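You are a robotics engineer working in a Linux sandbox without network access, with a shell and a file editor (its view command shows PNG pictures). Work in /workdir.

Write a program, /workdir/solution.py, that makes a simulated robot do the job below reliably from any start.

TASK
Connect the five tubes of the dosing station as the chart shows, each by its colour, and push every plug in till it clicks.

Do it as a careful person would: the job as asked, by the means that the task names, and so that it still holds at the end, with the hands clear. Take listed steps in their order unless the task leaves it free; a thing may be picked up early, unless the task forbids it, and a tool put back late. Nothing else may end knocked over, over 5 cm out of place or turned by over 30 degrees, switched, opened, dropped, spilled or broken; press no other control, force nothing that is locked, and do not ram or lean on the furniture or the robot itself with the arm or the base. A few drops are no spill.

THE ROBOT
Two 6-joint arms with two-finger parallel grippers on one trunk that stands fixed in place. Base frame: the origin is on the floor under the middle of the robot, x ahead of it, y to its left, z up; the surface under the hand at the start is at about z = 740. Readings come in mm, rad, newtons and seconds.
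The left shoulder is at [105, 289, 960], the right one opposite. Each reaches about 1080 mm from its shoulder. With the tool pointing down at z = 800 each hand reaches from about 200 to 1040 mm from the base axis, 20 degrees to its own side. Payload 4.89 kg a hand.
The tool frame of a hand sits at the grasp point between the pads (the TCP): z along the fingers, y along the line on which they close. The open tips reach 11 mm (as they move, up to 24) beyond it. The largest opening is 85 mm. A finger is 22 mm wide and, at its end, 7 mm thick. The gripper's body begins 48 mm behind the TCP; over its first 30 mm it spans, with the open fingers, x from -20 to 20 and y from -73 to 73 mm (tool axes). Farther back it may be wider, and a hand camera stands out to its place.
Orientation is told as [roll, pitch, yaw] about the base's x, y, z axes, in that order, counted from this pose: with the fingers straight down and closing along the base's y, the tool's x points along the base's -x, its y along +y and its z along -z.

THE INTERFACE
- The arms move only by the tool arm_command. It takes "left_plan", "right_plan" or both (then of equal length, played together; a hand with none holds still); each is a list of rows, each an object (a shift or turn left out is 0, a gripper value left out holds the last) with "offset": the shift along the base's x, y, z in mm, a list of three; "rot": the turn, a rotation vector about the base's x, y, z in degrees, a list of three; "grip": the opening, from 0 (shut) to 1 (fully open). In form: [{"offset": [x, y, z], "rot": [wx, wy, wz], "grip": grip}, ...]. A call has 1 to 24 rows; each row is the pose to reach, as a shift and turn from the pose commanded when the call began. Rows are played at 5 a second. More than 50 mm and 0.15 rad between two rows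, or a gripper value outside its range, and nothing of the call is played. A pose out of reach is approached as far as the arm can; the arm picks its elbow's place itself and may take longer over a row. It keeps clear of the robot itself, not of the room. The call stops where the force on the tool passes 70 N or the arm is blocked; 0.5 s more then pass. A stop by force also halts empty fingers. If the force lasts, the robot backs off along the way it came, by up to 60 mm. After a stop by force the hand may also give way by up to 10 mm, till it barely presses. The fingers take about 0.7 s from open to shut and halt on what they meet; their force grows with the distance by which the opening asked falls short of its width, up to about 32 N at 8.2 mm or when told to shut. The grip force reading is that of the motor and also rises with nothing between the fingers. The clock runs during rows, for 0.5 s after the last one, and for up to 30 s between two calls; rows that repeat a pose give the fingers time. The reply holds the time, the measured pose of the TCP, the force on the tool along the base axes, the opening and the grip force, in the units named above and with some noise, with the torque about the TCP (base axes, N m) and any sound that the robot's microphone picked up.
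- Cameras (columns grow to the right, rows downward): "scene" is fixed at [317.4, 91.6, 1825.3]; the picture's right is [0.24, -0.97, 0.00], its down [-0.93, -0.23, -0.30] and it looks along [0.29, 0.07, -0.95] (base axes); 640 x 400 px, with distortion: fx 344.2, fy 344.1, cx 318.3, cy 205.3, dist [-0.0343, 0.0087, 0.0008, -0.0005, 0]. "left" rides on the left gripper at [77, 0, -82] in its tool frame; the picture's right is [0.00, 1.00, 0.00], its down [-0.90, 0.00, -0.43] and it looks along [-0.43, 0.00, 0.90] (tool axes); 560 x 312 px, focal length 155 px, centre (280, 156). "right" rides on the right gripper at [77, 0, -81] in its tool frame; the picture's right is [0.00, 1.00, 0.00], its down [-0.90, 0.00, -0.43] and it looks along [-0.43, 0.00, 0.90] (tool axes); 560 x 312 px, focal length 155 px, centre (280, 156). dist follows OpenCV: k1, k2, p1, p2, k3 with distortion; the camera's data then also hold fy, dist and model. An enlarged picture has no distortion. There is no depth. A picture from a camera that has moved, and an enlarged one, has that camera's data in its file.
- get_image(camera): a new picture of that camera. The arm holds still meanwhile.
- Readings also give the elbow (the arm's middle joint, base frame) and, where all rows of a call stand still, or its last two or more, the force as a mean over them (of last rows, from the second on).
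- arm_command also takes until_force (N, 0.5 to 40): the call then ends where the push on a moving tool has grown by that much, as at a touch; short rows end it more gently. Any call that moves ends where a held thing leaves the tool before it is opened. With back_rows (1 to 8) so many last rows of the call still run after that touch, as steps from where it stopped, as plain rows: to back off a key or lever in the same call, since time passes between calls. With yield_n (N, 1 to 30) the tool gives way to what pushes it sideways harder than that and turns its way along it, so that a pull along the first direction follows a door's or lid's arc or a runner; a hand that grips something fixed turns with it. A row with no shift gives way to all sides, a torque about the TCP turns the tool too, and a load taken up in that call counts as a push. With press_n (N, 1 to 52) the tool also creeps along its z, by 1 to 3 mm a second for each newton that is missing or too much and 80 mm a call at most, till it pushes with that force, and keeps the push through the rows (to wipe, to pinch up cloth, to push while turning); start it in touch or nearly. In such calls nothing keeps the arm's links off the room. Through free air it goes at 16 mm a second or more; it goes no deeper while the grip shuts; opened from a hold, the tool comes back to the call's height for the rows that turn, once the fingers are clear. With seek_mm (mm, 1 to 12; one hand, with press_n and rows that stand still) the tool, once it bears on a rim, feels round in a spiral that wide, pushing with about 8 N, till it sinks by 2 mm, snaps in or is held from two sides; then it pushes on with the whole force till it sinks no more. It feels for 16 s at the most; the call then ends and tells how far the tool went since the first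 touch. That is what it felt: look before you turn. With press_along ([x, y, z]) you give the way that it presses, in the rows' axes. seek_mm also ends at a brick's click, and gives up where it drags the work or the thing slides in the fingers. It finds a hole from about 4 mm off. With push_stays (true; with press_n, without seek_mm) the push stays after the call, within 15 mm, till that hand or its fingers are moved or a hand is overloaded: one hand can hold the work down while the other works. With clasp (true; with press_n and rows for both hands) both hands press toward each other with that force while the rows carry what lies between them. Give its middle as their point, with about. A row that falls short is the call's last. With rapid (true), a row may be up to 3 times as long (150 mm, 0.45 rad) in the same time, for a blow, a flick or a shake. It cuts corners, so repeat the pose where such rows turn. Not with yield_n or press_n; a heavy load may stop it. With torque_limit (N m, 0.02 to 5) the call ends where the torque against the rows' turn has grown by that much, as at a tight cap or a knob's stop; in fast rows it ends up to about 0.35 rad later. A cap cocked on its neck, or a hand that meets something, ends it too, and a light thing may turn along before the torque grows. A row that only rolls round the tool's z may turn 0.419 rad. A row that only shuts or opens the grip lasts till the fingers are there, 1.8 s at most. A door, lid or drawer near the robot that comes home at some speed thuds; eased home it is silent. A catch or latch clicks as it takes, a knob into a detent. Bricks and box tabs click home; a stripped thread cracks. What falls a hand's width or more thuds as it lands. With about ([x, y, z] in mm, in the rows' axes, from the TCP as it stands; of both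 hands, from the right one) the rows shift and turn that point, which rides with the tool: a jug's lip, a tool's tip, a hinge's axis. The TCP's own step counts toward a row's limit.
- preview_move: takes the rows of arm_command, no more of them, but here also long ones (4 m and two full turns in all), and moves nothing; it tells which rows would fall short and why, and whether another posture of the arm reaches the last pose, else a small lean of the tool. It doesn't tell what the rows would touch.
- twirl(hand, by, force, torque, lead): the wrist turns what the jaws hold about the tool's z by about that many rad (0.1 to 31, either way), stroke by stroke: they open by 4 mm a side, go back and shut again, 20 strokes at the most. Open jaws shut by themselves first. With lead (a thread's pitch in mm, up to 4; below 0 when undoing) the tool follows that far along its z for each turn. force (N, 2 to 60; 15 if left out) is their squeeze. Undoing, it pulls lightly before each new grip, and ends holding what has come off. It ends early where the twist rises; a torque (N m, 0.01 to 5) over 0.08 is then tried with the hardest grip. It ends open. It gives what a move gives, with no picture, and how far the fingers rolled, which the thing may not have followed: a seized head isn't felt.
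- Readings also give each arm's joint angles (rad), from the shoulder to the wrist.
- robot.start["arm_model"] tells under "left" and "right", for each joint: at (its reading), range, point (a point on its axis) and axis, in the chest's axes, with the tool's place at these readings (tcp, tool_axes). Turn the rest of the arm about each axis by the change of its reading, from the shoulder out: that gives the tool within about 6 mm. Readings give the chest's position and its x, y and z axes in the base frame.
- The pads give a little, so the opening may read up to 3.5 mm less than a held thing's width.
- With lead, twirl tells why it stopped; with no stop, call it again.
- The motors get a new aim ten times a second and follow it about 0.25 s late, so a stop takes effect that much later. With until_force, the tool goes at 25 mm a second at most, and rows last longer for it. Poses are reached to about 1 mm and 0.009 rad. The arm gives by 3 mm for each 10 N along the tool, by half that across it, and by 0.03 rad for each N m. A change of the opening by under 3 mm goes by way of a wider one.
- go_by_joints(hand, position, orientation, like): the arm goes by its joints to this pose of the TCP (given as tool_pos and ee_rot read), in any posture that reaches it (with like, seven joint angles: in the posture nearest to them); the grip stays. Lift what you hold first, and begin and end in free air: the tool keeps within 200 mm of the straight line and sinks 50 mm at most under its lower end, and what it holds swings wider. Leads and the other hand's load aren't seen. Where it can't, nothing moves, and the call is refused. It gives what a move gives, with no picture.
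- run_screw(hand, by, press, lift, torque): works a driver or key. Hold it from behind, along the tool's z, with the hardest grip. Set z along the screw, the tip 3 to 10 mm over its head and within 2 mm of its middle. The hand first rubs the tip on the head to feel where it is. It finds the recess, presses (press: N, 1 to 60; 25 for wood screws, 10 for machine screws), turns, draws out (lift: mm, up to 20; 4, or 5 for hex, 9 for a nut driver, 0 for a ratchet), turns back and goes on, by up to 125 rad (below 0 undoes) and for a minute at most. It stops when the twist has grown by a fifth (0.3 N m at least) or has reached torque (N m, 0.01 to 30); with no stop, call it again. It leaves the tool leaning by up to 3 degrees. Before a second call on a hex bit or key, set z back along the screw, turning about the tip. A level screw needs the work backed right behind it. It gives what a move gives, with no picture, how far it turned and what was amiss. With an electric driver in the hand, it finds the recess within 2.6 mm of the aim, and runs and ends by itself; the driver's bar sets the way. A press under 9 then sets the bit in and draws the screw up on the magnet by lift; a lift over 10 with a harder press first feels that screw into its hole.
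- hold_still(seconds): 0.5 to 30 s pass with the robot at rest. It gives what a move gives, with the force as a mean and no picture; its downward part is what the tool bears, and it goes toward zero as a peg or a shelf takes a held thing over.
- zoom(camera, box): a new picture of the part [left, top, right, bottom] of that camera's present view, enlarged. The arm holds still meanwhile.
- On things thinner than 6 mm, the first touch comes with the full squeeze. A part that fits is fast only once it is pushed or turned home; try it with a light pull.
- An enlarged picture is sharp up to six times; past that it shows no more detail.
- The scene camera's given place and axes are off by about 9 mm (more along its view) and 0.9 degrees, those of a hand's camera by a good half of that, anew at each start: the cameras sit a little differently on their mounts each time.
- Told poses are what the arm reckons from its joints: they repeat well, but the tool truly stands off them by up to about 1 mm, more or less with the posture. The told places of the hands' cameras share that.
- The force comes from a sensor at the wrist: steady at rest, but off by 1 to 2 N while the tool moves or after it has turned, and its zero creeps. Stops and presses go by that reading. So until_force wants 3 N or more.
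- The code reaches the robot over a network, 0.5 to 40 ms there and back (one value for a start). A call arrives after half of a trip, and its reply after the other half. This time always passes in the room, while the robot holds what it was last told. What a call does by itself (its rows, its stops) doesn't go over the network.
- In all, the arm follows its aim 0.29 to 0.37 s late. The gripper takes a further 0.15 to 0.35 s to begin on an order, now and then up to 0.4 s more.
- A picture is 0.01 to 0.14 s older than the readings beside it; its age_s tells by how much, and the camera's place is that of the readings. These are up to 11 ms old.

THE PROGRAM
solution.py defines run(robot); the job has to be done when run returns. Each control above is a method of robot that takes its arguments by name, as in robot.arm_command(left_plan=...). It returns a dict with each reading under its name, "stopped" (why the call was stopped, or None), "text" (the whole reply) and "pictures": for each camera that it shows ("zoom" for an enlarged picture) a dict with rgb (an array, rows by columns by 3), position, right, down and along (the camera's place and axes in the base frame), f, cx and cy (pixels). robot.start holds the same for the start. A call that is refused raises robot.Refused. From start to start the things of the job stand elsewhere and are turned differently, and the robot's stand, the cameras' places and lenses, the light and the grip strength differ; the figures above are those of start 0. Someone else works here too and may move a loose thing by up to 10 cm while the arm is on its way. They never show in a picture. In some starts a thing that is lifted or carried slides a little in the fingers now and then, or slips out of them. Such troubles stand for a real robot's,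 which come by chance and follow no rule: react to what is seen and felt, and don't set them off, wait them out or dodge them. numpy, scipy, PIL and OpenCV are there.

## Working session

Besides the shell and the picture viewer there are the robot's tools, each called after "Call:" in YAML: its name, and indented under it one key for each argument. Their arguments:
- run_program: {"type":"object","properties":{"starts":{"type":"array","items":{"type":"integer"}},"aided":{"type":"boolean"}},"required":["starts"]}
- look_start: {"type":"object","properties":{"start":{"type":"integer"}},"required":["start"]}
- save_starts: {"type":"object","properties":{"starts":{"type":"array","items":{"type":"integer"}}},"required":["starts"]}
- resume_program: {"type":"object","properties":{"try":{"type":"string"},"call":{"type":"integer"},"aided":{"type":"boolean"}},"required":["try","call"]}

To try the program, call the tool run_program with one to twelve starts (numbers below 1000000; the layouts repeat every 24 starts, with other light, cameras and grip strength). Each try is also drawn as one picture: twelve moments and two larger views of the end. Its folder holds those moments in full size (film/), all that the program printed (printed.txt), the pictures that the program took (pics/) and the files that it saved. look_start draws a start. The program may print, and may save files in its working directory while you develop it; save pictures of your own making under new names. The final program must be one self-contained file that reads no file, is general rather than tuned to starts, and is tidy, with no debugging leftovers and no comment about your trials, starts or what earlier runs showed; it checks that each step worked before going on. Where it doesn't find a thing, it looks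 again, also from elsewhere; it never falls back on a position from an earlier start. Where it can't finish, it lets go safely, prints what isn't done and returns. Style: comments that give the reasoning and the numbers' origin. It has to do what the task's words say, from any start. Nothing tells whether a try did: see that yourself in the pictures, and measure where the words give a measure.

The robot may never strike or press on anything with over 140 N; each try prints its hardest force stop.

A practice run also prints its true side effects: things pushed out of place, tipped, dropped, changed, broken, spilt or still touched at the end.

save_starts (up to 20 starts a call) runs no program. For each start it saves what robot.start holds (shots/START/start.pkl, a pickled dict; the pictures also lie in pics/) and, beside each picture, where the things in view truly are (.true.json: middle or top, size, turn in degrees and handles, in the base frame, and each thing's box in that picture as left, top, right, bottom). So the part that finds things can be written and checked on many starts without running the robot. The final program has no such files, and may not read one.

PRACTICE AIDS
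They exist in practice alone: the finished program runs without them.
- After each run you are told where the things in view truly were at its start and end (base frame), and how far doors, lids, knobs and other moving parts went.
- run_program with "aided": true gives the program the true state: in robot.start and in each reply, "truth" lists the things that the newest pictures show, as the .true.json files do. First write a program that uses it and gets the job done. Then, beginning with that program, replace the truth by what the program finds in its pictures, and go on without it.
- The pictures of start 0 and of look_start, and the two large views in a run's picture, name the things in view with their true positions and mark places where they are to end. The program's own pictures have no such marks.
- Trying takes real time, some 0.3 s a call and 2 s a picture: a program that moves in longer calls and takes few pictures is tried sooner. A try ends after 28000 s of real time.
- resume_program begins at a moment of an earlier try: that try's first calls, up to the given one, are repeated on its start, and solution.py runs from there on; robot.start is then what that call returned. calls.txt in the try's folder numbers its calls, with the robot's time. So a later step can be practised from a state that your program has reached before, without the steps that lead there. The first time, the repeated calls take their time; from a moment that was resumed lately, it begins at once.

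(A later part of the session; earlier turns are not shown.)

```bash
cd /workdir && ls && wc -l src/*.py && cat src/00_head.py src/10_geom.py
```

```text
dbg.py
dv.py
fix.pkl
ld.py
lib0.py
mont.py
pics
runs
shots
solution.py
src
start0
t_cal.py
t_dim.py
t_map.py
v
   56 src/00_head.py
  106 src/10_geom.py
   48 src/20_holes.py
  141 src/25_station.py
  240 src/30_table.py
   94 src/35_fit.py
  685 total
"""Connects the five tubes of the dosing station.

The hand cameras find the station and are calibrated on the sockets of its feed unit. Then one
plug after the other is gripped, carried to its socket and pushed in till it clicks. The table is
looked over anew before each plug, since moving one tube moves others. A plug that the fingers
can't get at is first pulled to a free place by its tube. Lengths are in mm, angles in degrees.
"""
import itertools
from dataclasses import dataclass, field, replace

import cv2
import numpy as np
from scipy import ndimage
from scipy.optimize import least_squares
from scipy.spatial.transform import Rotation

# The station's make. Sizes were measured by triangulation in calibrated pictures.
TABLE_Z = 740.0
SOCKET_Z = TABLE_Z + 50
HOLE_R = 4.2
RING_Z, RING_R = TABLE_Z + 112, 33.0    # the coloured ring on each pump
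RING_BACK = 92.0                        # how far the ring's middle lies behind the pump's face
BLOCK, BLOCK_HALF = 40.0, 16.0          # a can's socket sits in a block that stands out from it
# The units from left to right: name, kind, usual place left of the row's middle, width, height,
# and the sockets with their places left of the unit's middle.
UNITS = (
    ('DEV can', 'can', 345, 95, 221, {'OUT': 0}),
    ('DEV pump', 'pump', 220, 115, 104, {'IN': 30, 'OUT': -30}),
    ('WATER can', 'can', 95, 95, 221, {'OUT': 0}),
    ('FEED', 'feed', -58, 172, 104, {'DEV': 56, 'RINSE': 0, 'GUM': -56}),
    ('GUM pump', 'pump', -221, 115, 104, {'OUT': 30, 'IN': -30}),
    ('GUM can', 'can', -345, 95, 221, {'OUT': 0}),
)
# The chart on the wall: a tube's colour, its left socket and its right socket.
BLUE, WHITE, YELLOW = COLOURS = range(3)
COLOUR_NAMES = ('blue', 'white', 'yellow')
CHART = (
    (BLUE, 'DEV can OUT', 'DEV pump IN'),
    (BLUE, 'DEV pump OUT', 'FEED DEV'),
    (WHITE, 'WATER can OUT', 'FEED RINSE'),
    (YELLOW, 'FEED GUM', 'GUM pump OUT'),
    (YELLOW, 'GUM pump IN', 'GUM can OUT'),
)

# A plug is a six-sided body with a nozzle in front and a boot behind. Places along it count from
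# the body's middle.
BODY_HALF, BODY_R, NOZZLE_END, BOOT_END = 15.0, 9.4, 30.0, 26.0
PLUG_Z = TABLE_Z + 8.1                  # the axis of a plug that lies on one of its flats
TUBE_R, TUBE_LENGTH = 3.1, 335.0        # the length from boot to boot
TRACE_STEP = 5.0

# The hands, in the tool's axes. The camera's mount is as given, less the error found at each start.
FINGER_TIP, FINGER_HALF, FINGER_THICK = 24.0, 11.0, 7.0
CAMERA_PLACE = np.array([77.2, 0.0, -81.7])
CAMERA_AXES = np.array([[0, 1, 0], [-0.9026, 0, -0.4305], [-0.4305, 0, 0.9026]]).T
CAMERA_F, CAMERA_SIZE = 155.1, np.array([560.0, 312.0])
UP = np.array([0., 0., 1.])
TOOL_DOWN = np.diag([-1., 1., -1.])     # the tool's axes at roll = pitch = yaw = 0


def unit(v):
    return v / np.linalg.norm(v, axis=-1, keepdims=True)


def heading(deg, pitch=0.0):
    """Unit vector at this angle from the base's x, pitched up by so many degrees."""
    a, p = np.radians(deg), np.radians(pitch)
    return np.array([np.cos(a) * np.cos(p), np.sin(a) * np.cos(p), np.sin(p)])


def angle_of(v):
    return float(np.degrees(np.arctan2(v[1], v[0])))


def wrap(deg):
    return (deg + 180.0) % 360.0 - 180.0


def tool_axes(yaw, tilt=0.0, roll=0.0):
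    """The hand faces along yaw, leans back by tilt and, about the facing line, to the right by roll."""
    return Rotation.from_euler('ZXY', [yaw, roll, -tilt], degrees=True).as_matrix() @ TOOL_DOWN


def camera_pose(tcp, tool, fix):
    axes = tool @ CAMERA_AXES
    return tcp + tool @ CAMERA_PLACE + axes @ fix[3:], axes @ Rotation.from_rotvec(fix[:3]).as_matrix()


class View:
    """A hand camera's picture; fix is the mount's error (turn and shift in the camera's axes).

    The camera's place is reckoned from the TCP's reading, so that what is seen and where the
    fingers go share the arm's own error.
    """

    def __init__(self, picture, tcp, fix):
        self.rgb = np.asarray(picture['rgb'], np.float32)
        self.f = float(picture['f'])
        # The given centre counts from the picture's edge, OpenCV from the first pixel's middle.
        self.centre = np.array([picture['cx'], picture['cy']], float) - 0.5
        u, _, vt = np.linalg.svd(np.array([picture[k] for k in ('right', 'down', 'along')], float).T)
        self.tcp, self.tool = np.array(tcp, float), u @ vt @ CAMERA_AXES.T
        self.correct(fix)

    def correct(self, fix):
        self.place, self.axes = camera_pose(self.tcp, self.tool, fix)

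    def project(self, points):
        q = (np.asarray(points, float) - self.place) @ self.axes
        return self.centre + self.f * q[..., :2] / np.maximum(q[..., 2:], 1e-3)

    def ray(self, pixel):
        xy = (np.asarray(pixel, float) - self.centre) / self.f
        return unit(np.concatenate([xy, np.ones_like(xy[..., :1])], -1) @ self.axes.T)

    def at_height(self, point, z):
        """The point at height z that looks the same as the given one."""
        d = np.asarray(point, float) - self.place
        return self.place + d * (z - self.place[2]) / np.minimum(d[..., 2:], -1e-3)

    def sees(self, points, margin=0):
        uv = self.project(points)
        size = np.array(self.rgb.shape[1::-1]) - 1
        return np.all((uv >= margin) & (uv <= size - margin), -1)

    def before_fingers(self, points):
        """The fingers fill the picture's lower part; what lies above their tips is never hidden."""
        tip = self.tcp + self.tool @ [FINGER_HALF, 0, FINGER_TIP]
        return self.project(points)[..., 1] < self.project(tip)[1]

    def relative(self, station):
        """The picture divided by the table's colour in it."""
        rows, columns = np.mgrid[0:self.rgb.shape[0]:4, 0:self.rgb.shape[1]:4]
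        points = self.at_height(self.place + self.ray(np.stack([columns, rows], -1)), TABLE_Z)
        table = station.on_table(points, 5) & (points[..., 0] < station.face_x()) & self.before_fingers(points)
        pixels = self.rgb[rows, columns] + 8
        return (self.rgb + 8) / np.median(pixels[table] if table.sum() > 50 else pixels.reshape(-1, 3), 0)

    def sample(self, points, image=None):
        """The picture's values at a two-dimensional array of points in space."""
        uv = np.clip(self.project(points), -9, 9999).astype(np.float32)
        return cv2.remap(self.rgb if image is None else image, uv[..., 0], uv[..., 1],
                         cv2.INTER_LINEAR, borderMode=cv2.BORDER_REPLICATE)


def grid(origin, down, across, rows, columns):
    return (np.asarray(origin, float) + np.arange(rows)[:, None, None] * np.asarray(down, float)
            + np.arange(columns)[None, :, None] * np.asarray(across, float))


def peaks(score, size, floor, most):
    """Row and column of the highest local maxima."""
    rows, columns = np.nonzero((score == ndimage.maximum_filter(score, size)) & (score > floor))
    best = np.argsort(-score[rows, columns])[:most]
    return list(zip(rows[best], columns[best]))


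def peak_index(values):
    """Where each row has its maximum, to a fraction of a sample, and that maximum."""
    k = np.clip(np.argmax(values, 1), 1, values.shape[1] - 2)
    a, b, c = (values[np.arange(len(k)), k + j] for j in (-1, 0, 1))
    return k + np.clip(0.5 * (a - c) / np.minimum(a - 2 * b + c, -1e-9), -1, 1), b
```

```bash
cd /workdir && cat src/20_holes.py src/25_station.py
```

```text
def find_holes(view, near, yaw, across, along):
    """Socket holes seen within so many mm (sideways, up and down) of a point on a face.

    A socket is a black disc in a lighter ring. Gives each one's middle on the face's plane.
    """
    step, rim = 0.5, 11
    side = heading(yaw + 90)
    rows, columns = int(2 * (along + rim) / step), int(2 * (across + rim) / step)
    points = grid(near - UP * (along + rim) - side * (across + rim), UP * step, side * step, rows, columns)
    grey = np.log(view.rgb.mean(2) + 12)
    face = view.sample(points, grey)
    y, x = np.mgrid[-20:21, -20:21] * step
    r, sector = np.hypot(x, y), ((np.arctan2(y, x) / np.pi + 1) * 4).astype(int) % 8

    def mean_over(mask):
        return cv2.filter2D(face, -1, (mask / mask.sum()).astype(np.float32))

    score = np.min([mean_over((r > 4.5) & (r < 9) & (sector == k)) for k in range(8)], 0) - mean_over(r < 3)
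    score[~view.sees(points, 4)] = 0
    edge = int(rim / step)
    score = np.pad(score[edge:-edge, edge:-edge], edge)
    holes = [fit_hole(view, grey, points[at], side) for at in peaks(score, 13, 0.1, 12)]
    return [hole for hole in holes if hole is not None]


def fit_hole(view, grey, middle, side):
    """Fits a circle to the black disc's edge; None if it is no round disc of a socket's size."""
    angles = np.linspace(0, 2 * np.pi, 36, endpoint=False)
    spokes = np.stack([np.cos(angles), np.sin(angles)], 1)
    radii = np.arange(1.5, 6.6, 0.125)
    plane = np.array([side, UP])
    for _ in range(3):
        profile = view.sample(middle + (spokes @ plane)[:, None] * radii[:, None], grey)
        index, _ = peak_index(ndimage.gaussian_filter1d(profile, 2, axis=1, order=1, mode='nearest'))
        found = radii[0] + 0.125 * index
        terms = np.column_stack([spokes, np.ones(len(angles))])
        weight = np.ones(len(angles))
        for _ in range(4):
            fit = np.linalg.lstsq(terms * weight[:, None], found * weight, rcond=None)[0]
            miss = np.abs(found - terms @ fit)
            weight = 1 / np.sqrt(1 + (miss / 0.2) ** 2)
        middle = middle + fit[:2] @ plane
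    inside = profile[:, radii < fit[2] - 1.2]
    is_dark = inside.size > 0 and np.exp(inside.mean()) - 12 < 70
    print('      hole', middle.round(1), 'r %.2f miss %.2f dark %.0f' % (fit[2], np.percentile(miss, 80), np.exp(inside.mean()) - 12)) if VERBOSE else 0  #DBG
    if is_dark and abs(fit[2] / HOLE_R - 1) < 0.25 and np.percentile(miss, 80) < 0.35:
        return middle
    return None
@dataclass
class Unit:
    """A can, a pump or the feed unit. All stand loose; place is the middle of the sockets' face."""
    name: str
    kind: str
    width: float
    height: float
    sockets: dict
    place: np.ndarray
    yaw: float = 0.0

    @property
    def axes(self):
        return np.array([heading(self.yaw), heading(self.yaw + 90), UP]).T

    def point(self, back, left, z):
        return self.place + self.axes @ [back, left, z - SOCKET_Z]

    def boxes(self):
        """Middle and half size of the boxes that it fills; all units are 160 mm deep."""
        front = BLOCK if self.kind == 'can' else 0.0
        boxes = [(self.point((front + 160) / 2, 0, TABLE_Z + self.height / 2),
                  np.array([160 - front, self.width, self.height]) / 2)]
        if self.kind == 'can':
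            boxes.append((self.point(BLOCK / 2, 0, SOCKET_Z), np.array([BLOCK / 2, BLOCK_HALF, BLOCK_HALF])))
        return boxes


class Station:
    """The units, the table's edges and the wall that runs along the table's left edge."""

    def __init__(self, middle):
        self.units = {name: Unit(name, kind, width, height, sockets, np.array([middle[0], middle[1] + left, SOCKET_Z]))
                      for name, kind, left, width, height, sockets in UNITS}
        # By the station's make; measure_edges() puts in what is seen.
        self.front, self.left, self.right = middle[0] - 320, middle[1] + 465, middle[1] - 435

    def unit_of(self, socket):
        return self.units[socket.rsplit(' ', 1)[0]]

    def hole(self, socket):
        name, port = socket.rsplit(' ', 1)
        return self.units[name].point(0, self.units[name].sockets[port], SOCKET_Z)

    def seated_plug(self, socket, colour):
        yaw = self.unit_of(socket).yaw
        return Plug(colour, self.hole(socket) - heading(yaw) * BODY_HALF, yaw, score=1.0, socket=socket)

    def face_x(self):
        return float(np.median([unit.place[0] for unit in self.units.values()]))

    def on_table(self, points, margin):
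        x, y = points[..., 0], points[..., 1]
        return ((x > self.front + margin) & (x < self.face_x() + 70)
                & (y > self.right + margin) & (y < self.left - margin))

    def box_corners(self):
        signs = np.array(list(itertools.product((-1, 1), repeat=3)))
        return [middle + signs * (half + 1.5) @ unit.axes.T
                for unit in self.units.values() for middle, half in unit.boxes()]

    def distance(self, points):
        """Each point's distance from the nearest unit or from the wall, below 0 inside them."""
        nearest = self.left + 5 - points[..., 1]
        for unit in self.units.values():
            for middle, half in unit.boxes():
                over = np.abs((points - middle) @ unit.axes) - half
                nearest = np.minimum(nearest, np.linalg.norm(np.maximum(over, 0), axis=-1) + np.minimum(over.max(-1), 0))
        return nearest

    def measure_edges(self, views):
        """Takes each edge of the table where its colour ends, within 70 mm of the expected place."""
        middle = (self.left + self.right) / 2
        strips = {'front': ([self.front + 70, middle - 300], [-1, 0, 0], [0, 3, 0], 200),
                  'left': ([self.front + 60, self.left - 70], [0, 1, 0], [2, 0, 0], 100),
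                  'right': ([self.front + 60, self.right + 70], [0, -1, 0], [2, 0, 0], 100)}
        for name, (start, outward, along, count) in strips.items():
            points = grid([*start, TABLE_Z], outward, along, 140, count)
            colours = np.full((*points.shape[:2], 3), np.nan)
            for view in views:
                seen = view.sees(points, 1) & view.before_fingers(points)
                colours[seen] = np.log(view.sample(points, view.relative(self)))[seen]
            rows = np.flatnonzero(np.isfinite(colours[..., 0]).sum(1) > count / 4)
            if len(rows) > 30:
                profile = np.nanmedian(colours[rows], 1)
                # The table is bluish grey; floor, wall and the table's wooden rim are all warmer.
                warming = ndimage.gaussian_filter1d(profile[:, 0] - profile[:, 2], 2, order=1, mode='nearest')
                if warming.max() > 0.012:
                    first = np.argmax(warming > 0.5 * warming.max())
                    row = rows[first + np.argmax(warming[first:first + 6])]
                    setattr(self, name, float(points[row, 0, 0 if name == 'front' else 1]))


def find_pump_rings(view):
    """The middle of the row of sockets from the blue and the yellow ring on the pumps, or None."""
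    step = 3.0
    points = grid([view.place[0] + 100, view.place[1] - 550, RING_Z], [step, 0, 0], [0, step, 0], 180, 370)
    colours = view.sample(points) + 8
    seen = view.sees(points, 1)
    shares = colour_shares(colours / np.median(colours[seen], 0)) * seen[..., None]
    y, x = np.mgrid[-16:17, -16:17] * step
    r, quarter = np.hypot(x, y), (x > 0) * 2 + (y > 0)

    def rings(layer):
        def mean_over(mask):
            return cv2.filter2D(layer, -1, (mask / mask.sum()).astype(np.float32))
        score = np.min([mean_over((np.abs(r - RING_R) < 5) & (quarter == k)) for k in range(4)], 0) - mean_over(r < 15)
        return [(score[at], points[at]) for at in peaks(score, 11, 0.12, 4)]

    apart = UNITS[1][2] - UNITS[4][2]
    pairs = [(a[0] + b[0], a[1], b[1]) for a in rings(shares[..., BLUE]) for b in rings(shares[..., YELLOW])
             if abs(a[1][1] - b[1][1] - apart) < 50 and abs(a[1][0] - b[1][0]) < 120]
    if not pairs:
        return None
    _, blue, yellow = max(pairs, key=lambda pair: pair[0])
    log('rings', pairs)  #DBG
    # A unit can stand forward of the rail behind the row but not beyond it.
    return np.array([max(blue[0], yellow[0]) - RING_BACK, (blue[1] + yellow[1]) / 2])


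def can_yaw(can, views):
    """The turn at which the edges of a can's socket block and of its foot fit the pictures best."""
    top, foot, half = SOCKET_Z + BLOCK_HALF, TABLE_Z + 3, BLOCK_HALF
    edges = [((1.5, -12, top - 0.5), (1.5, 12, top - 0.5), 1.5), ((BLOCK, -12, top), (BLOCK, 12, top), 2),
             ((5, half - 0.5, top), (36, half - 0.5, top), 1), ((5, 0.5 - half, top), (36, 0.5 - half, top), 1),
             ((BLOCK + 2, -36, foot), (BLOCK + 2, 36, foot), 4)]
    yaws = np.arange(-30, 30.1, 0.5)
    votes = np.zeros(len(yaws))
    for view in views:
        colours = np.log(view.rgb + 12)
        for start, end, slack in edges:
            strength = []
            for yaw in yaws:
                a, b = (replace(can, yaw=yaw).point(*p) for p in (start, end))
                normal = unit(np.cross(b - a, a - view.place))
                strip = view.sample(grid(a - normal * (slack + 0.6), normal * 0.3, (b - a) / 23,
                                         int(2 * (slack + 0.6) / 0.3) + 1, 24), colours)
                # The median along the edge is deaf to a tube that crosses it.
                strength.append(np.linalg.norm(np.median(strip[3:] - strip[:-3], 1), axis=1).max())
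            votes += np.array(strength) / (max(strength) + 0.15)
    return float(yaws[np.argmax(ndimage.gaussian_filter1d(votes, 2))])
```

```bash
cd /workdir && cat src/30_table.py src/35_fit.py
```

```text
def ramp(values, low, high):
    return np.clip((values - low) / (high - low), 0, 1)


def colour_shares(relative):
    """How blue, white and yellow each pixel is, from its colour divided by the table's.

    Dividing takes out the camera's cast and brightness. Against the table, the log of blue over
    red is about 1.1 for blue tubes and -1.7 for yellow ones; white ones are 1.5 times as bright.
    """
    q = np.log(np.maximum(relative, 0.02))
    blueness = q[..., 2] - q[..., 0]
    return np.stack([ramp(blueness, 0.25, 0.7), ramp(np.minimum(q[..., 0], q[..., 2]), 0.08, 0.3),
                     ramp(-blueness, 0.5, 1.1)], -1).astype(np.float32)


@dataclass
class Plug:
    colour: int
    middle: np.ndarray
    yaw: float
    pitch: float = 0.0
    roll: float = 0.0
    score: float = 0.0
    socket: str = None      # set for a plug that is seated

    @property
    def axis(self):
        return heading(self.yaw, self.pitch)

    def at(self, along):
        return self.middle + self.axis * along


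@dataclass
class Tube:
    """A tube's middle line in steps of TRACE_STEP from its first plug; the last may be unseen."""
    colour: int
    path: np.ndarray
    plugs: list
    cost: float
    cover: float = field(default=0.0)   # about how many other tubes lie across it

    def reversed(self):
        return replace(self, path=self.path[::-1], plugs=self.plugs[::-1])


class TableMap:
    """The table from above at 1 mm a cell, from pictures taken at one place."""

    def __init__(self, views, station, low, high):
        self.eye = views[0]
        self.origin = np.array([low[0], low[1], PLUG_Z])
        rows, columns = np.ceil(np.subtract(high, low)).astype(int)
        points = grid(self.origin, [1, 0, 0], [0, 1, 0], rows, columns)
        self.bare = station.on_table(self.eye.at_height(points, TABLE_Z), 3).astype(np.uint8)
        for corners in station.box_corners():
            hull = cv2.convexHull(np.round(self.cell(corners)[:, ::-1]).astype(np.int32))
            cv2.fillConvexPoly(self.bare, hull, 0)
        total, weights = np.zeros((rows, columns, 3), np.float32), np.zeros((rows, columns), np.float32)
        for view in views:
            seen = view.sees(points, 1) & view.before_fingers(points)
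            weight = cv2.distanceTransform(np.pad(seen, 1).astype(np.uint8), cv2.DIST_L2, 3)[1:-1, 1:-1] ** 2
            total += view.sample(points, view.relative(station)) * weight[..., None]
            weights += weight
        self.known = (self.bare > 0) & (weights > 0)
        self.relative = total / np.maximum(weights, 1e-6)[..., None]
        self.relative[~self.known] = 1
        self.relative /= self.shading()[..., None]
        self.shares = colour_shares(self.relative) * self.known[..., None]
        self.filled = cv2.GaussianBlur(self.shares.max(2), (0, 0), 0.8) > 0.5

    def shading(self):
        """The table's own brightness from place to place; tubes are too thin to change a median."""
        small = self.relative[::4, ::4, 1].copy()
        nearest = ndimage.distance_transform_edt(~self.known[::4, ::4], return_distances=False, return_indices=True)
        small = cv2.GaussianBlur(ndimage.median_filter(small[tuple(nearest)], 25, mode='reflect'), (0, 0), 3)
        return cv2.resize(np.clip(small, 0.75, 1.4), self.known.shape[::-1])

    def cell(self, points):
        return (self.eye.at_height(points, PLUG_Z) - self.origin)[..., :2]

    def read(self, layer, points, outside=0):
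        cells = np.moveaxis(self.cell(points), -1, 0)
        return ndimage.map_coordinates(np.asarray(layer, np.float32), cells, order=1, cval=outside)

    def find_plugs(self, colour):
        """Loose plugs of a colour: a filled oblong with a tube at one end and none at the other."""
        own = self.shares[..., colour]
        # Where another colour lies on top, this one may well be beneath.
        maybe = np.maximum(own, 0.75 * np.delete(self.shares, colour, 2).max(2))
        along, across = np.mgrid[-36:37, -16:17].reshape(2, -1)
        side = np.abs(across)
        parts = {'body': (np.abs(along) <= 13) & (side <= 7),
                 'boot': (along <= -17) & (side <= np.where(along < -26, 1, 3)),
                 'front': (along >= 20) & (along <= 28) & (side <= 8),
                 'shoulders': (along <= -21) & (along >= -28) & (side >= 7) & (side <= 9),
                 'left': (np.abs(along) <= 14) & (across >= 13),
                 'right': (np.abs(along) <= 14) & (across <= -13)}

        def rate(poses):
            cos, sin = np.cos(np.radians(poses[:, 2:])), np.sin(np.radians(poses[:, 2:]))
            rows, columns = poses[:, :1] + along * cos - across * sin, poses[:, 1:2] + along * sin + across * cos
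            is_own, may_be = (cv2.remap(layer, columns.astype(np.float32), rows.astype(np.float32), cv2.INTER_LINEAR)
                              for layer in (own, maybe))
            mean = {name: is_own[:, part].mean(1) for name, part in parts.items()}
            body = 0.7 * may_be[:, parts['body']].mean(1) + 0.3 * mean['body']
            return (2 * body - 1 + 0.4 * (may_be[:, parts['boot']].mean(1) - 1) - 0.7 * mean['front']
                    - 0.3 * mean['shoulders'] - 0.2 * (mean['left'] + mean['right']))

        found = []
        coarse = np.array(list(itertools.product(range(-9, 10, 3), range(-9, 10, 3), range(0, 360, 15))), float)
        fine = np.array(list(itertools.product((-1, 0, 1), (-1, 0, 1), (-3, 0, 3))), float)
        # Blurred like this, a plug comes to 0.9 and a single tube to 0.45.
        for cell in peaks(cv2.GaussianBlur(own, (0, 0), 5), 13, 0.52, 24):
            poses = coarse + [*cell, 0]
            for scale in (1.5, 1.5, 1, 1, 0.5, 0.5, 0):
                scores = rate(poses)
                poses = poses[np.argmax(scores)] + fine * scale
            found.append(Plug(colour, self.origin + [*poses[0, :2], 0], wrap(poses[0, 2]), score=scores.max()))
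        plugs = []
        for plug in sorted(found, key=lambda p: -p.score):
            if plug.score > 0.35 and all(np.linalg.norm(plug.middle - p.middle) > 15 for p in plugs):
                plugs.append(plug)
        return plugs

    def ridge(self, colour):
        """1 on the middle line of a tube of this colour, less where one may be hidden."""
        own, other = (cv2.GaussianBlur(layer, (0, 0), 1.8)
                      for layer in (self.shares[..., colour], np.delete(self.shares, colour, 2).max(2)))
        return np.where(self.known, np.clip(own / 0.9 + 0.6 * other, 0, 1), 0.3).astype(np.float32)

    def trace(self, start, ends, ridge):
        """Follows the tube from a plug by a beam search over smooth lines.

        Gives the best Tube to each of the other plugs that a line reaches, by its index, and under
        None the best one that ends unseen.
        """
        turns = np.radians([-16, -9, -4, 0, 4, 9, 16])
        offsets = np.array(list(itertools.product((-2, 0, 2), np.radians([-10, 0, 10]))))
        place = start.at(-BOOT_END) + offsets[:, :1] * heading(start.yaw + 90)
        course, cost = np.radians(start.yaw + 180) + offsets[:, 1], 0.1 * np.count_nonzero(offsets, 1)
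        history, best = [(place, None)], {}

        def offer(key, total, index):
            if key not in best or total < best[key][0]:
                best[key] = total, len(history) - 1, index

        for step in range(1, int((TUBE_LENGTH + 50) / TRACE_STEP)):
            length = step * TRACE_STEP
            parent = np.repeat(np.arange(len(cost)), len(turns))
            turn = np.tile(turns, len(cost))
            course = course[parent] + turn
            place = place[parent] + TRACE_STEP * np.stack([np.cos(course), np.sin(course), 0 * course], 1)
            # From a socket the tube sinks to the table over about 240 mm.
            sunk = ramp(length, 0, 240 if start.socket else 40)
            place[:, 2] = start.middle[2] + (TABLE_Z + TUBE_R + 1 - start.middle[2]) * sunk ** 2 * (3 - 2 * sunk)
            cost = cost[parent] + 2 * (1 - self.read(ridge, place, 0.3)) + 0.5 * (turn / turns[-1]) ** 2
            order = np.argsort(cost)
            order = order[cost[order] < cost[order[0]] + 30]
            bins = (np.round(place[order, 0] / 2.5) * 1e7 + np.round(place[order, 1] / 2.5) * 1e3
                    + np.round(course[order] % (2 * np.pi) / 0.12))
            keep = order[np.sort(np.unique(bins, return_index=True)[1])[:3000]]
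            place, course, cost = place[keep], course[keep], cost[keep]
            history.append((place, parent[keep]))
            # The tubes' known length tells the right pairing where two of a colour cross.
            misfit = ((length - TUBE_LENGTH) / 12) ** 2
            for key, end in enumerate(ends):
                gap = np.linalg.norm((place - end.at(-BOOT_END))[:, :2], axis=1)
                near = np.flatnonzero((gap < 6) & (np.cos(course - np.radians(end.yaw)) > 0.75))
                if end is not start and not end.socket and len(near):
                    total = cost[near] + 0.2 * gap[near] + misfit
                    offer(key, total.min(), near[np.argmin(total)])
            if length <= TUBE_LENGTH:
                # A line may end early where it leaves what is seen, as over the table's edge.
                rest = (TUBE_LENGTH - length) / TRACE_STEP
                unseen = (self.read(self.known, place) < 0.5) & (length > 60)
                total = cost + rest * np.where(unseen, 0.4, 1.2)
                offer(None, total.min(), np.argmin(total))
        tubes = {}
        for key, (total, step, index) in best.items():
            path = []
            for places, parents in history[step::-1]:
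                path.append(places[index])
                index = None if parents is None else parents[index]
            tubes[key] = Tube(start.colour, np.array(path[::-1]), [start, None if key is None else ends[key]], total)
        return tubes

    def find_tubes(self, colour, count, seated):
        """The likeliest set of so many tubes of a colour; seated are the plugs of half-done ones."""
        ends = seated + self.find_plugs(colour)[:2 * count + 2]
        ridge = self.ridge(colour)
        options = []
        for first, start in enumerate(ends):
            for last, tube in self.trace(start, ends, ridge).items():
                doubt = sum(30 if plug is None else 25 * (1 - plug.score) for plug in tube.plugs)
                options.append((tube.cost + doubt, {first, last} - {None}, tube))
        best, least = [], np.inf
        for number in range(count + 1):
            for chosen in itertools.combinations(options, number):
                used = [index for _, indices, _ in chosen for index in indices]
                # Two lines along one tube would explain it twice.
                twice = sum(share_of_path(a[2], b[2]) for a, b in itertools.combinations(chosen, 2))
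                total = sum(option[0] for option in chosen) + 90 * (count - number) + 80 * twice
                if len(used) == len(set(used)) and set(range(len(seated))) <= set(used) and total < least:
                    best, least = [option[2] for option in chosen], total
        return best

    def count_cover(self, tubes):
        """Notes for each tube how many others lie on it; for equal colours that can't be seen."""
        for tube in tubes:
            line = np.vstack([[plug.at(u) for u in (-20, -10, 0, 10)] for plug in tube.plugs if plug] + [tube.path])
            for colour in COLOURS:
                if colour != tube.colour:
                    hidden = self.read(self.shares[..., colour] - self.shares[..., tube.colour], line)
                    tube.cover += float(hidden.max() > 0.6)
            tube.cover += sum(0.5 for other in tubes if other is not tube and other.colour == tube.colour
                              and gaps_between(tube.path, other.path).min() < 4.5)

    def without(self, tube):
        """What else than this tube and its plugs fills the map."""
        own = np.zeros(self.filled.shape, np.uint8)

        def draw(points, width):
            cv2.polylines(own, [np.round(self.cell(points)[:, ::-1]).astype(np.int32)], False, 1, width)

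        draw(tube.path, 11)
        for plug in filter(None, tube.plugs):
            draw(np.array([plug.at(-BOOT_END), plug.at(NOZZLE_END)]), 13)
            draw(np.array([plug.at(-BODY_HALF), plug.at(BODY_HALF)]), 24)
        return ndimage.binary_opening(self.filled & (own == 0), np.ones((2, 2)))


def gaps_between(points, others):
    """Each point's distance in plan from the nearest of the others."""
    return np.linalg.norm(points[:, None, :2] - others[None, :, :2], axis=2).min(1)


def share_of_path(tube, other):
    return max(np.mean(gaps_between(a.path, b.path) < 3) for a, b in ((tube, other), (other, tube)))
def plug_outline(plug, view):
    """Points on the visible edges of a plug's body: (place along, angle round, distance out).

    Also gives for each the direction of its edge, in the same terms, and whether it borders on the
    background. The boot and the nozzle hide some edges or lie right behind them.
    """
    eye = plug_axes(plug).T @ (view.place - plug.middle)
    corners = np.radians(np.arange(7) * 60.0)
    ring = BODY_R * np.stack([np.zeros(7), np.cos(corners), np.sin(corners)], 1)
    normals = unit(ring[:-1] + ring[1:])
    faces = normals @ eye > BODY_R * 0.866 + 0.06 * np.linalg.norm(eye)
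    marks = []
    for k in range(6):
        if faces[k] or faces[k - 1]:
            marks += [(ring[k] + [u, 0, 0], [1.0, 0, 0], faces[k] != faces[k - 1]) for u in (-11, -5.5, 0, 5.5, 11)]
        for end in (-1, 1):
            cap = end * eye[0] > BODY_HALF + 0.06 * np.linalg.norm(eye)
            if faces[k] or cap:
                edge = ring[k + 1] - ring[k]
                marks += [(ring[k] + edge * part + [end * BODY_HALF, 0, 0], unit(edge), faces[k] != cap)
                          for part in (0.25, 0.5, 0.75)]
    points, directions, outer = (np.array(column) for column in zip(*marks))
    boot = np.array([[-u, 0, 0] for u in np.arange(BODY_HALF, BOOT_END + 12, 2)])
    off_ray = np.linalg.norm(np.cross(boot[None] - eye, unit(points - eye)[:, None]), axis=2)
    keep = ~outer | (off_ray > np.linspace(7.2, 4.2, len(boot))).all(1)
    return points[keep], directions[keep], outer[keep]


def plug_axes(plug):
    return Rotation.from_euler('ZYX', [plug.yaw, -plug.pitch, plug.roll], degrees=True).as_matrix()


def fit_plug(prior, sigmas, starts, views, station):
    """Fits the body's edges to the pictures, from each of the starts; the best fit is returned.

    starts and sigmas hold changes of the prior: along, to the left, up, yaw, pitch and roll. The
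    first rounds follow the colour's outline from afar, the last ones all sharp edges near by.
    """
    frame = plug_axes(replace(prior, roll=0.0))
    layers = []
    for view in views:
        relative = view.relative(station)
        layers.append((colour_shares(relative)[..., prior.colour].copy(), np.sqrt(relative)))

    def changed(x):
        return replace(prior, middle=prior.middle + frame @ x[:3], yaw=prior.yaw + x[3],
                       pitch=prior.pitch + x[4], roll=prior.roll + x[5])

    def edges_near(plug, view, share, colours, reach):
        local, directions, outer = plug_outline(plug, view)
        points, directions = plug.middle + local @ plug_axes(plug).T, directions @ plug_axes(plug).T
        normals = unit(np.cross(directions, points - view.place))
        normals *= np.sign(np.sum(normals * (points - plug.middle), 1))[:, None]
        steps = np.linspace(-reach - 0.6, reach + 0.6, 41)
        lines = [points[:, None] + directions[:, None] * shift + normals[:, None] * steps[:, None] for shift in (-1, 0, 1)]
        pitch = steps[1] - steps[0]
        if reach > 1.5:
            values = -np.mean([view.sample(line, share) for line in lines], 0)
            slope = ndimage.gaussian_filter1d(values, 0.6 / pitch, axis=1, order=1, mode='nearest') / pitch * outer[:, None]
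        else:
            values = np.mean([view.sample(line, colours) for line in lines], 0)
            slope = ndimage.gaussian_filter1d(values, 0.25 / pitch, axis=1, order=1, mode='nearest') / pitch
            slope = np.linalg.norm(slope, axis=2) * 2
        index, height = peak_index(slope * np.exp(-0.5 * (steps / reach) ** 2))
        weight = np.clip(height / 0.25, 0, 1) * view.sees(points, 3) * (index > 1) * (index < 39)
        return local, normals, points + normals * (steps[0] + index * pitch)[:, None], weight

    def misses(x, marks):
        plug = changed(x)
        return np.concatenate([np.sum((plug.middle + local @ plug_axes(plug).T - seen) * normals, 1)
                               for local, normals, seen, _ in marks])

    best = None
    for x in np.array(starts, float):
        for reach in (4, 4, 2.5, 1.6, 1.0, 0.7, 0.7):
            marks = [edges_near(changed(x), view, *layer, reach) for view, layer in zip(views, layers)]
            strength = np.concatenate([mark[3] for mark in marks])
            miss = misses(x, marks)
            slopes = np.stack([misses(x + 0.1 * e, marks) - miss for e in np.eye(6)], 1) / 0.1
            step = np.zeros(6)
            for scale in (1.0, 0.5, 0.25):
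                # Neighbouring marks err together, so each counts as if it were good to 0.5 mm.
                weight = strength / (1 + ((miss + slopes @ step) / (scale * reach)) ** 2) / 0.5 ** 2
                step = np.linalg.solve(slopes.T * weight @ slopes + np.diag(1 / np.square(sigmas)),
                                       -slopes.T * weight @ miss - x / np.square(sigmas))
            x = x + step
        plug = changed(x)
        top = plug.middle + grid([-13, -4, 0], [2, 0, 0], [0, 2, 0], 14, 5) @ frame.T + frame[:, 2] * 8
        filled = np.mean([view.sample(top, layer[0]).mean() for view, layer in zip(views, layers)])
        plug.score = float(np.mean(strength * (np.abs(misses(x, marks)) < 0.35)) * min(1, filled / 0.7))
        merit = plug.score - 0.01 * np.sum((x / sigmas) ** 2)
        if best is None or merit > best[0]:
            best = merit, plug
    return best[1]
```

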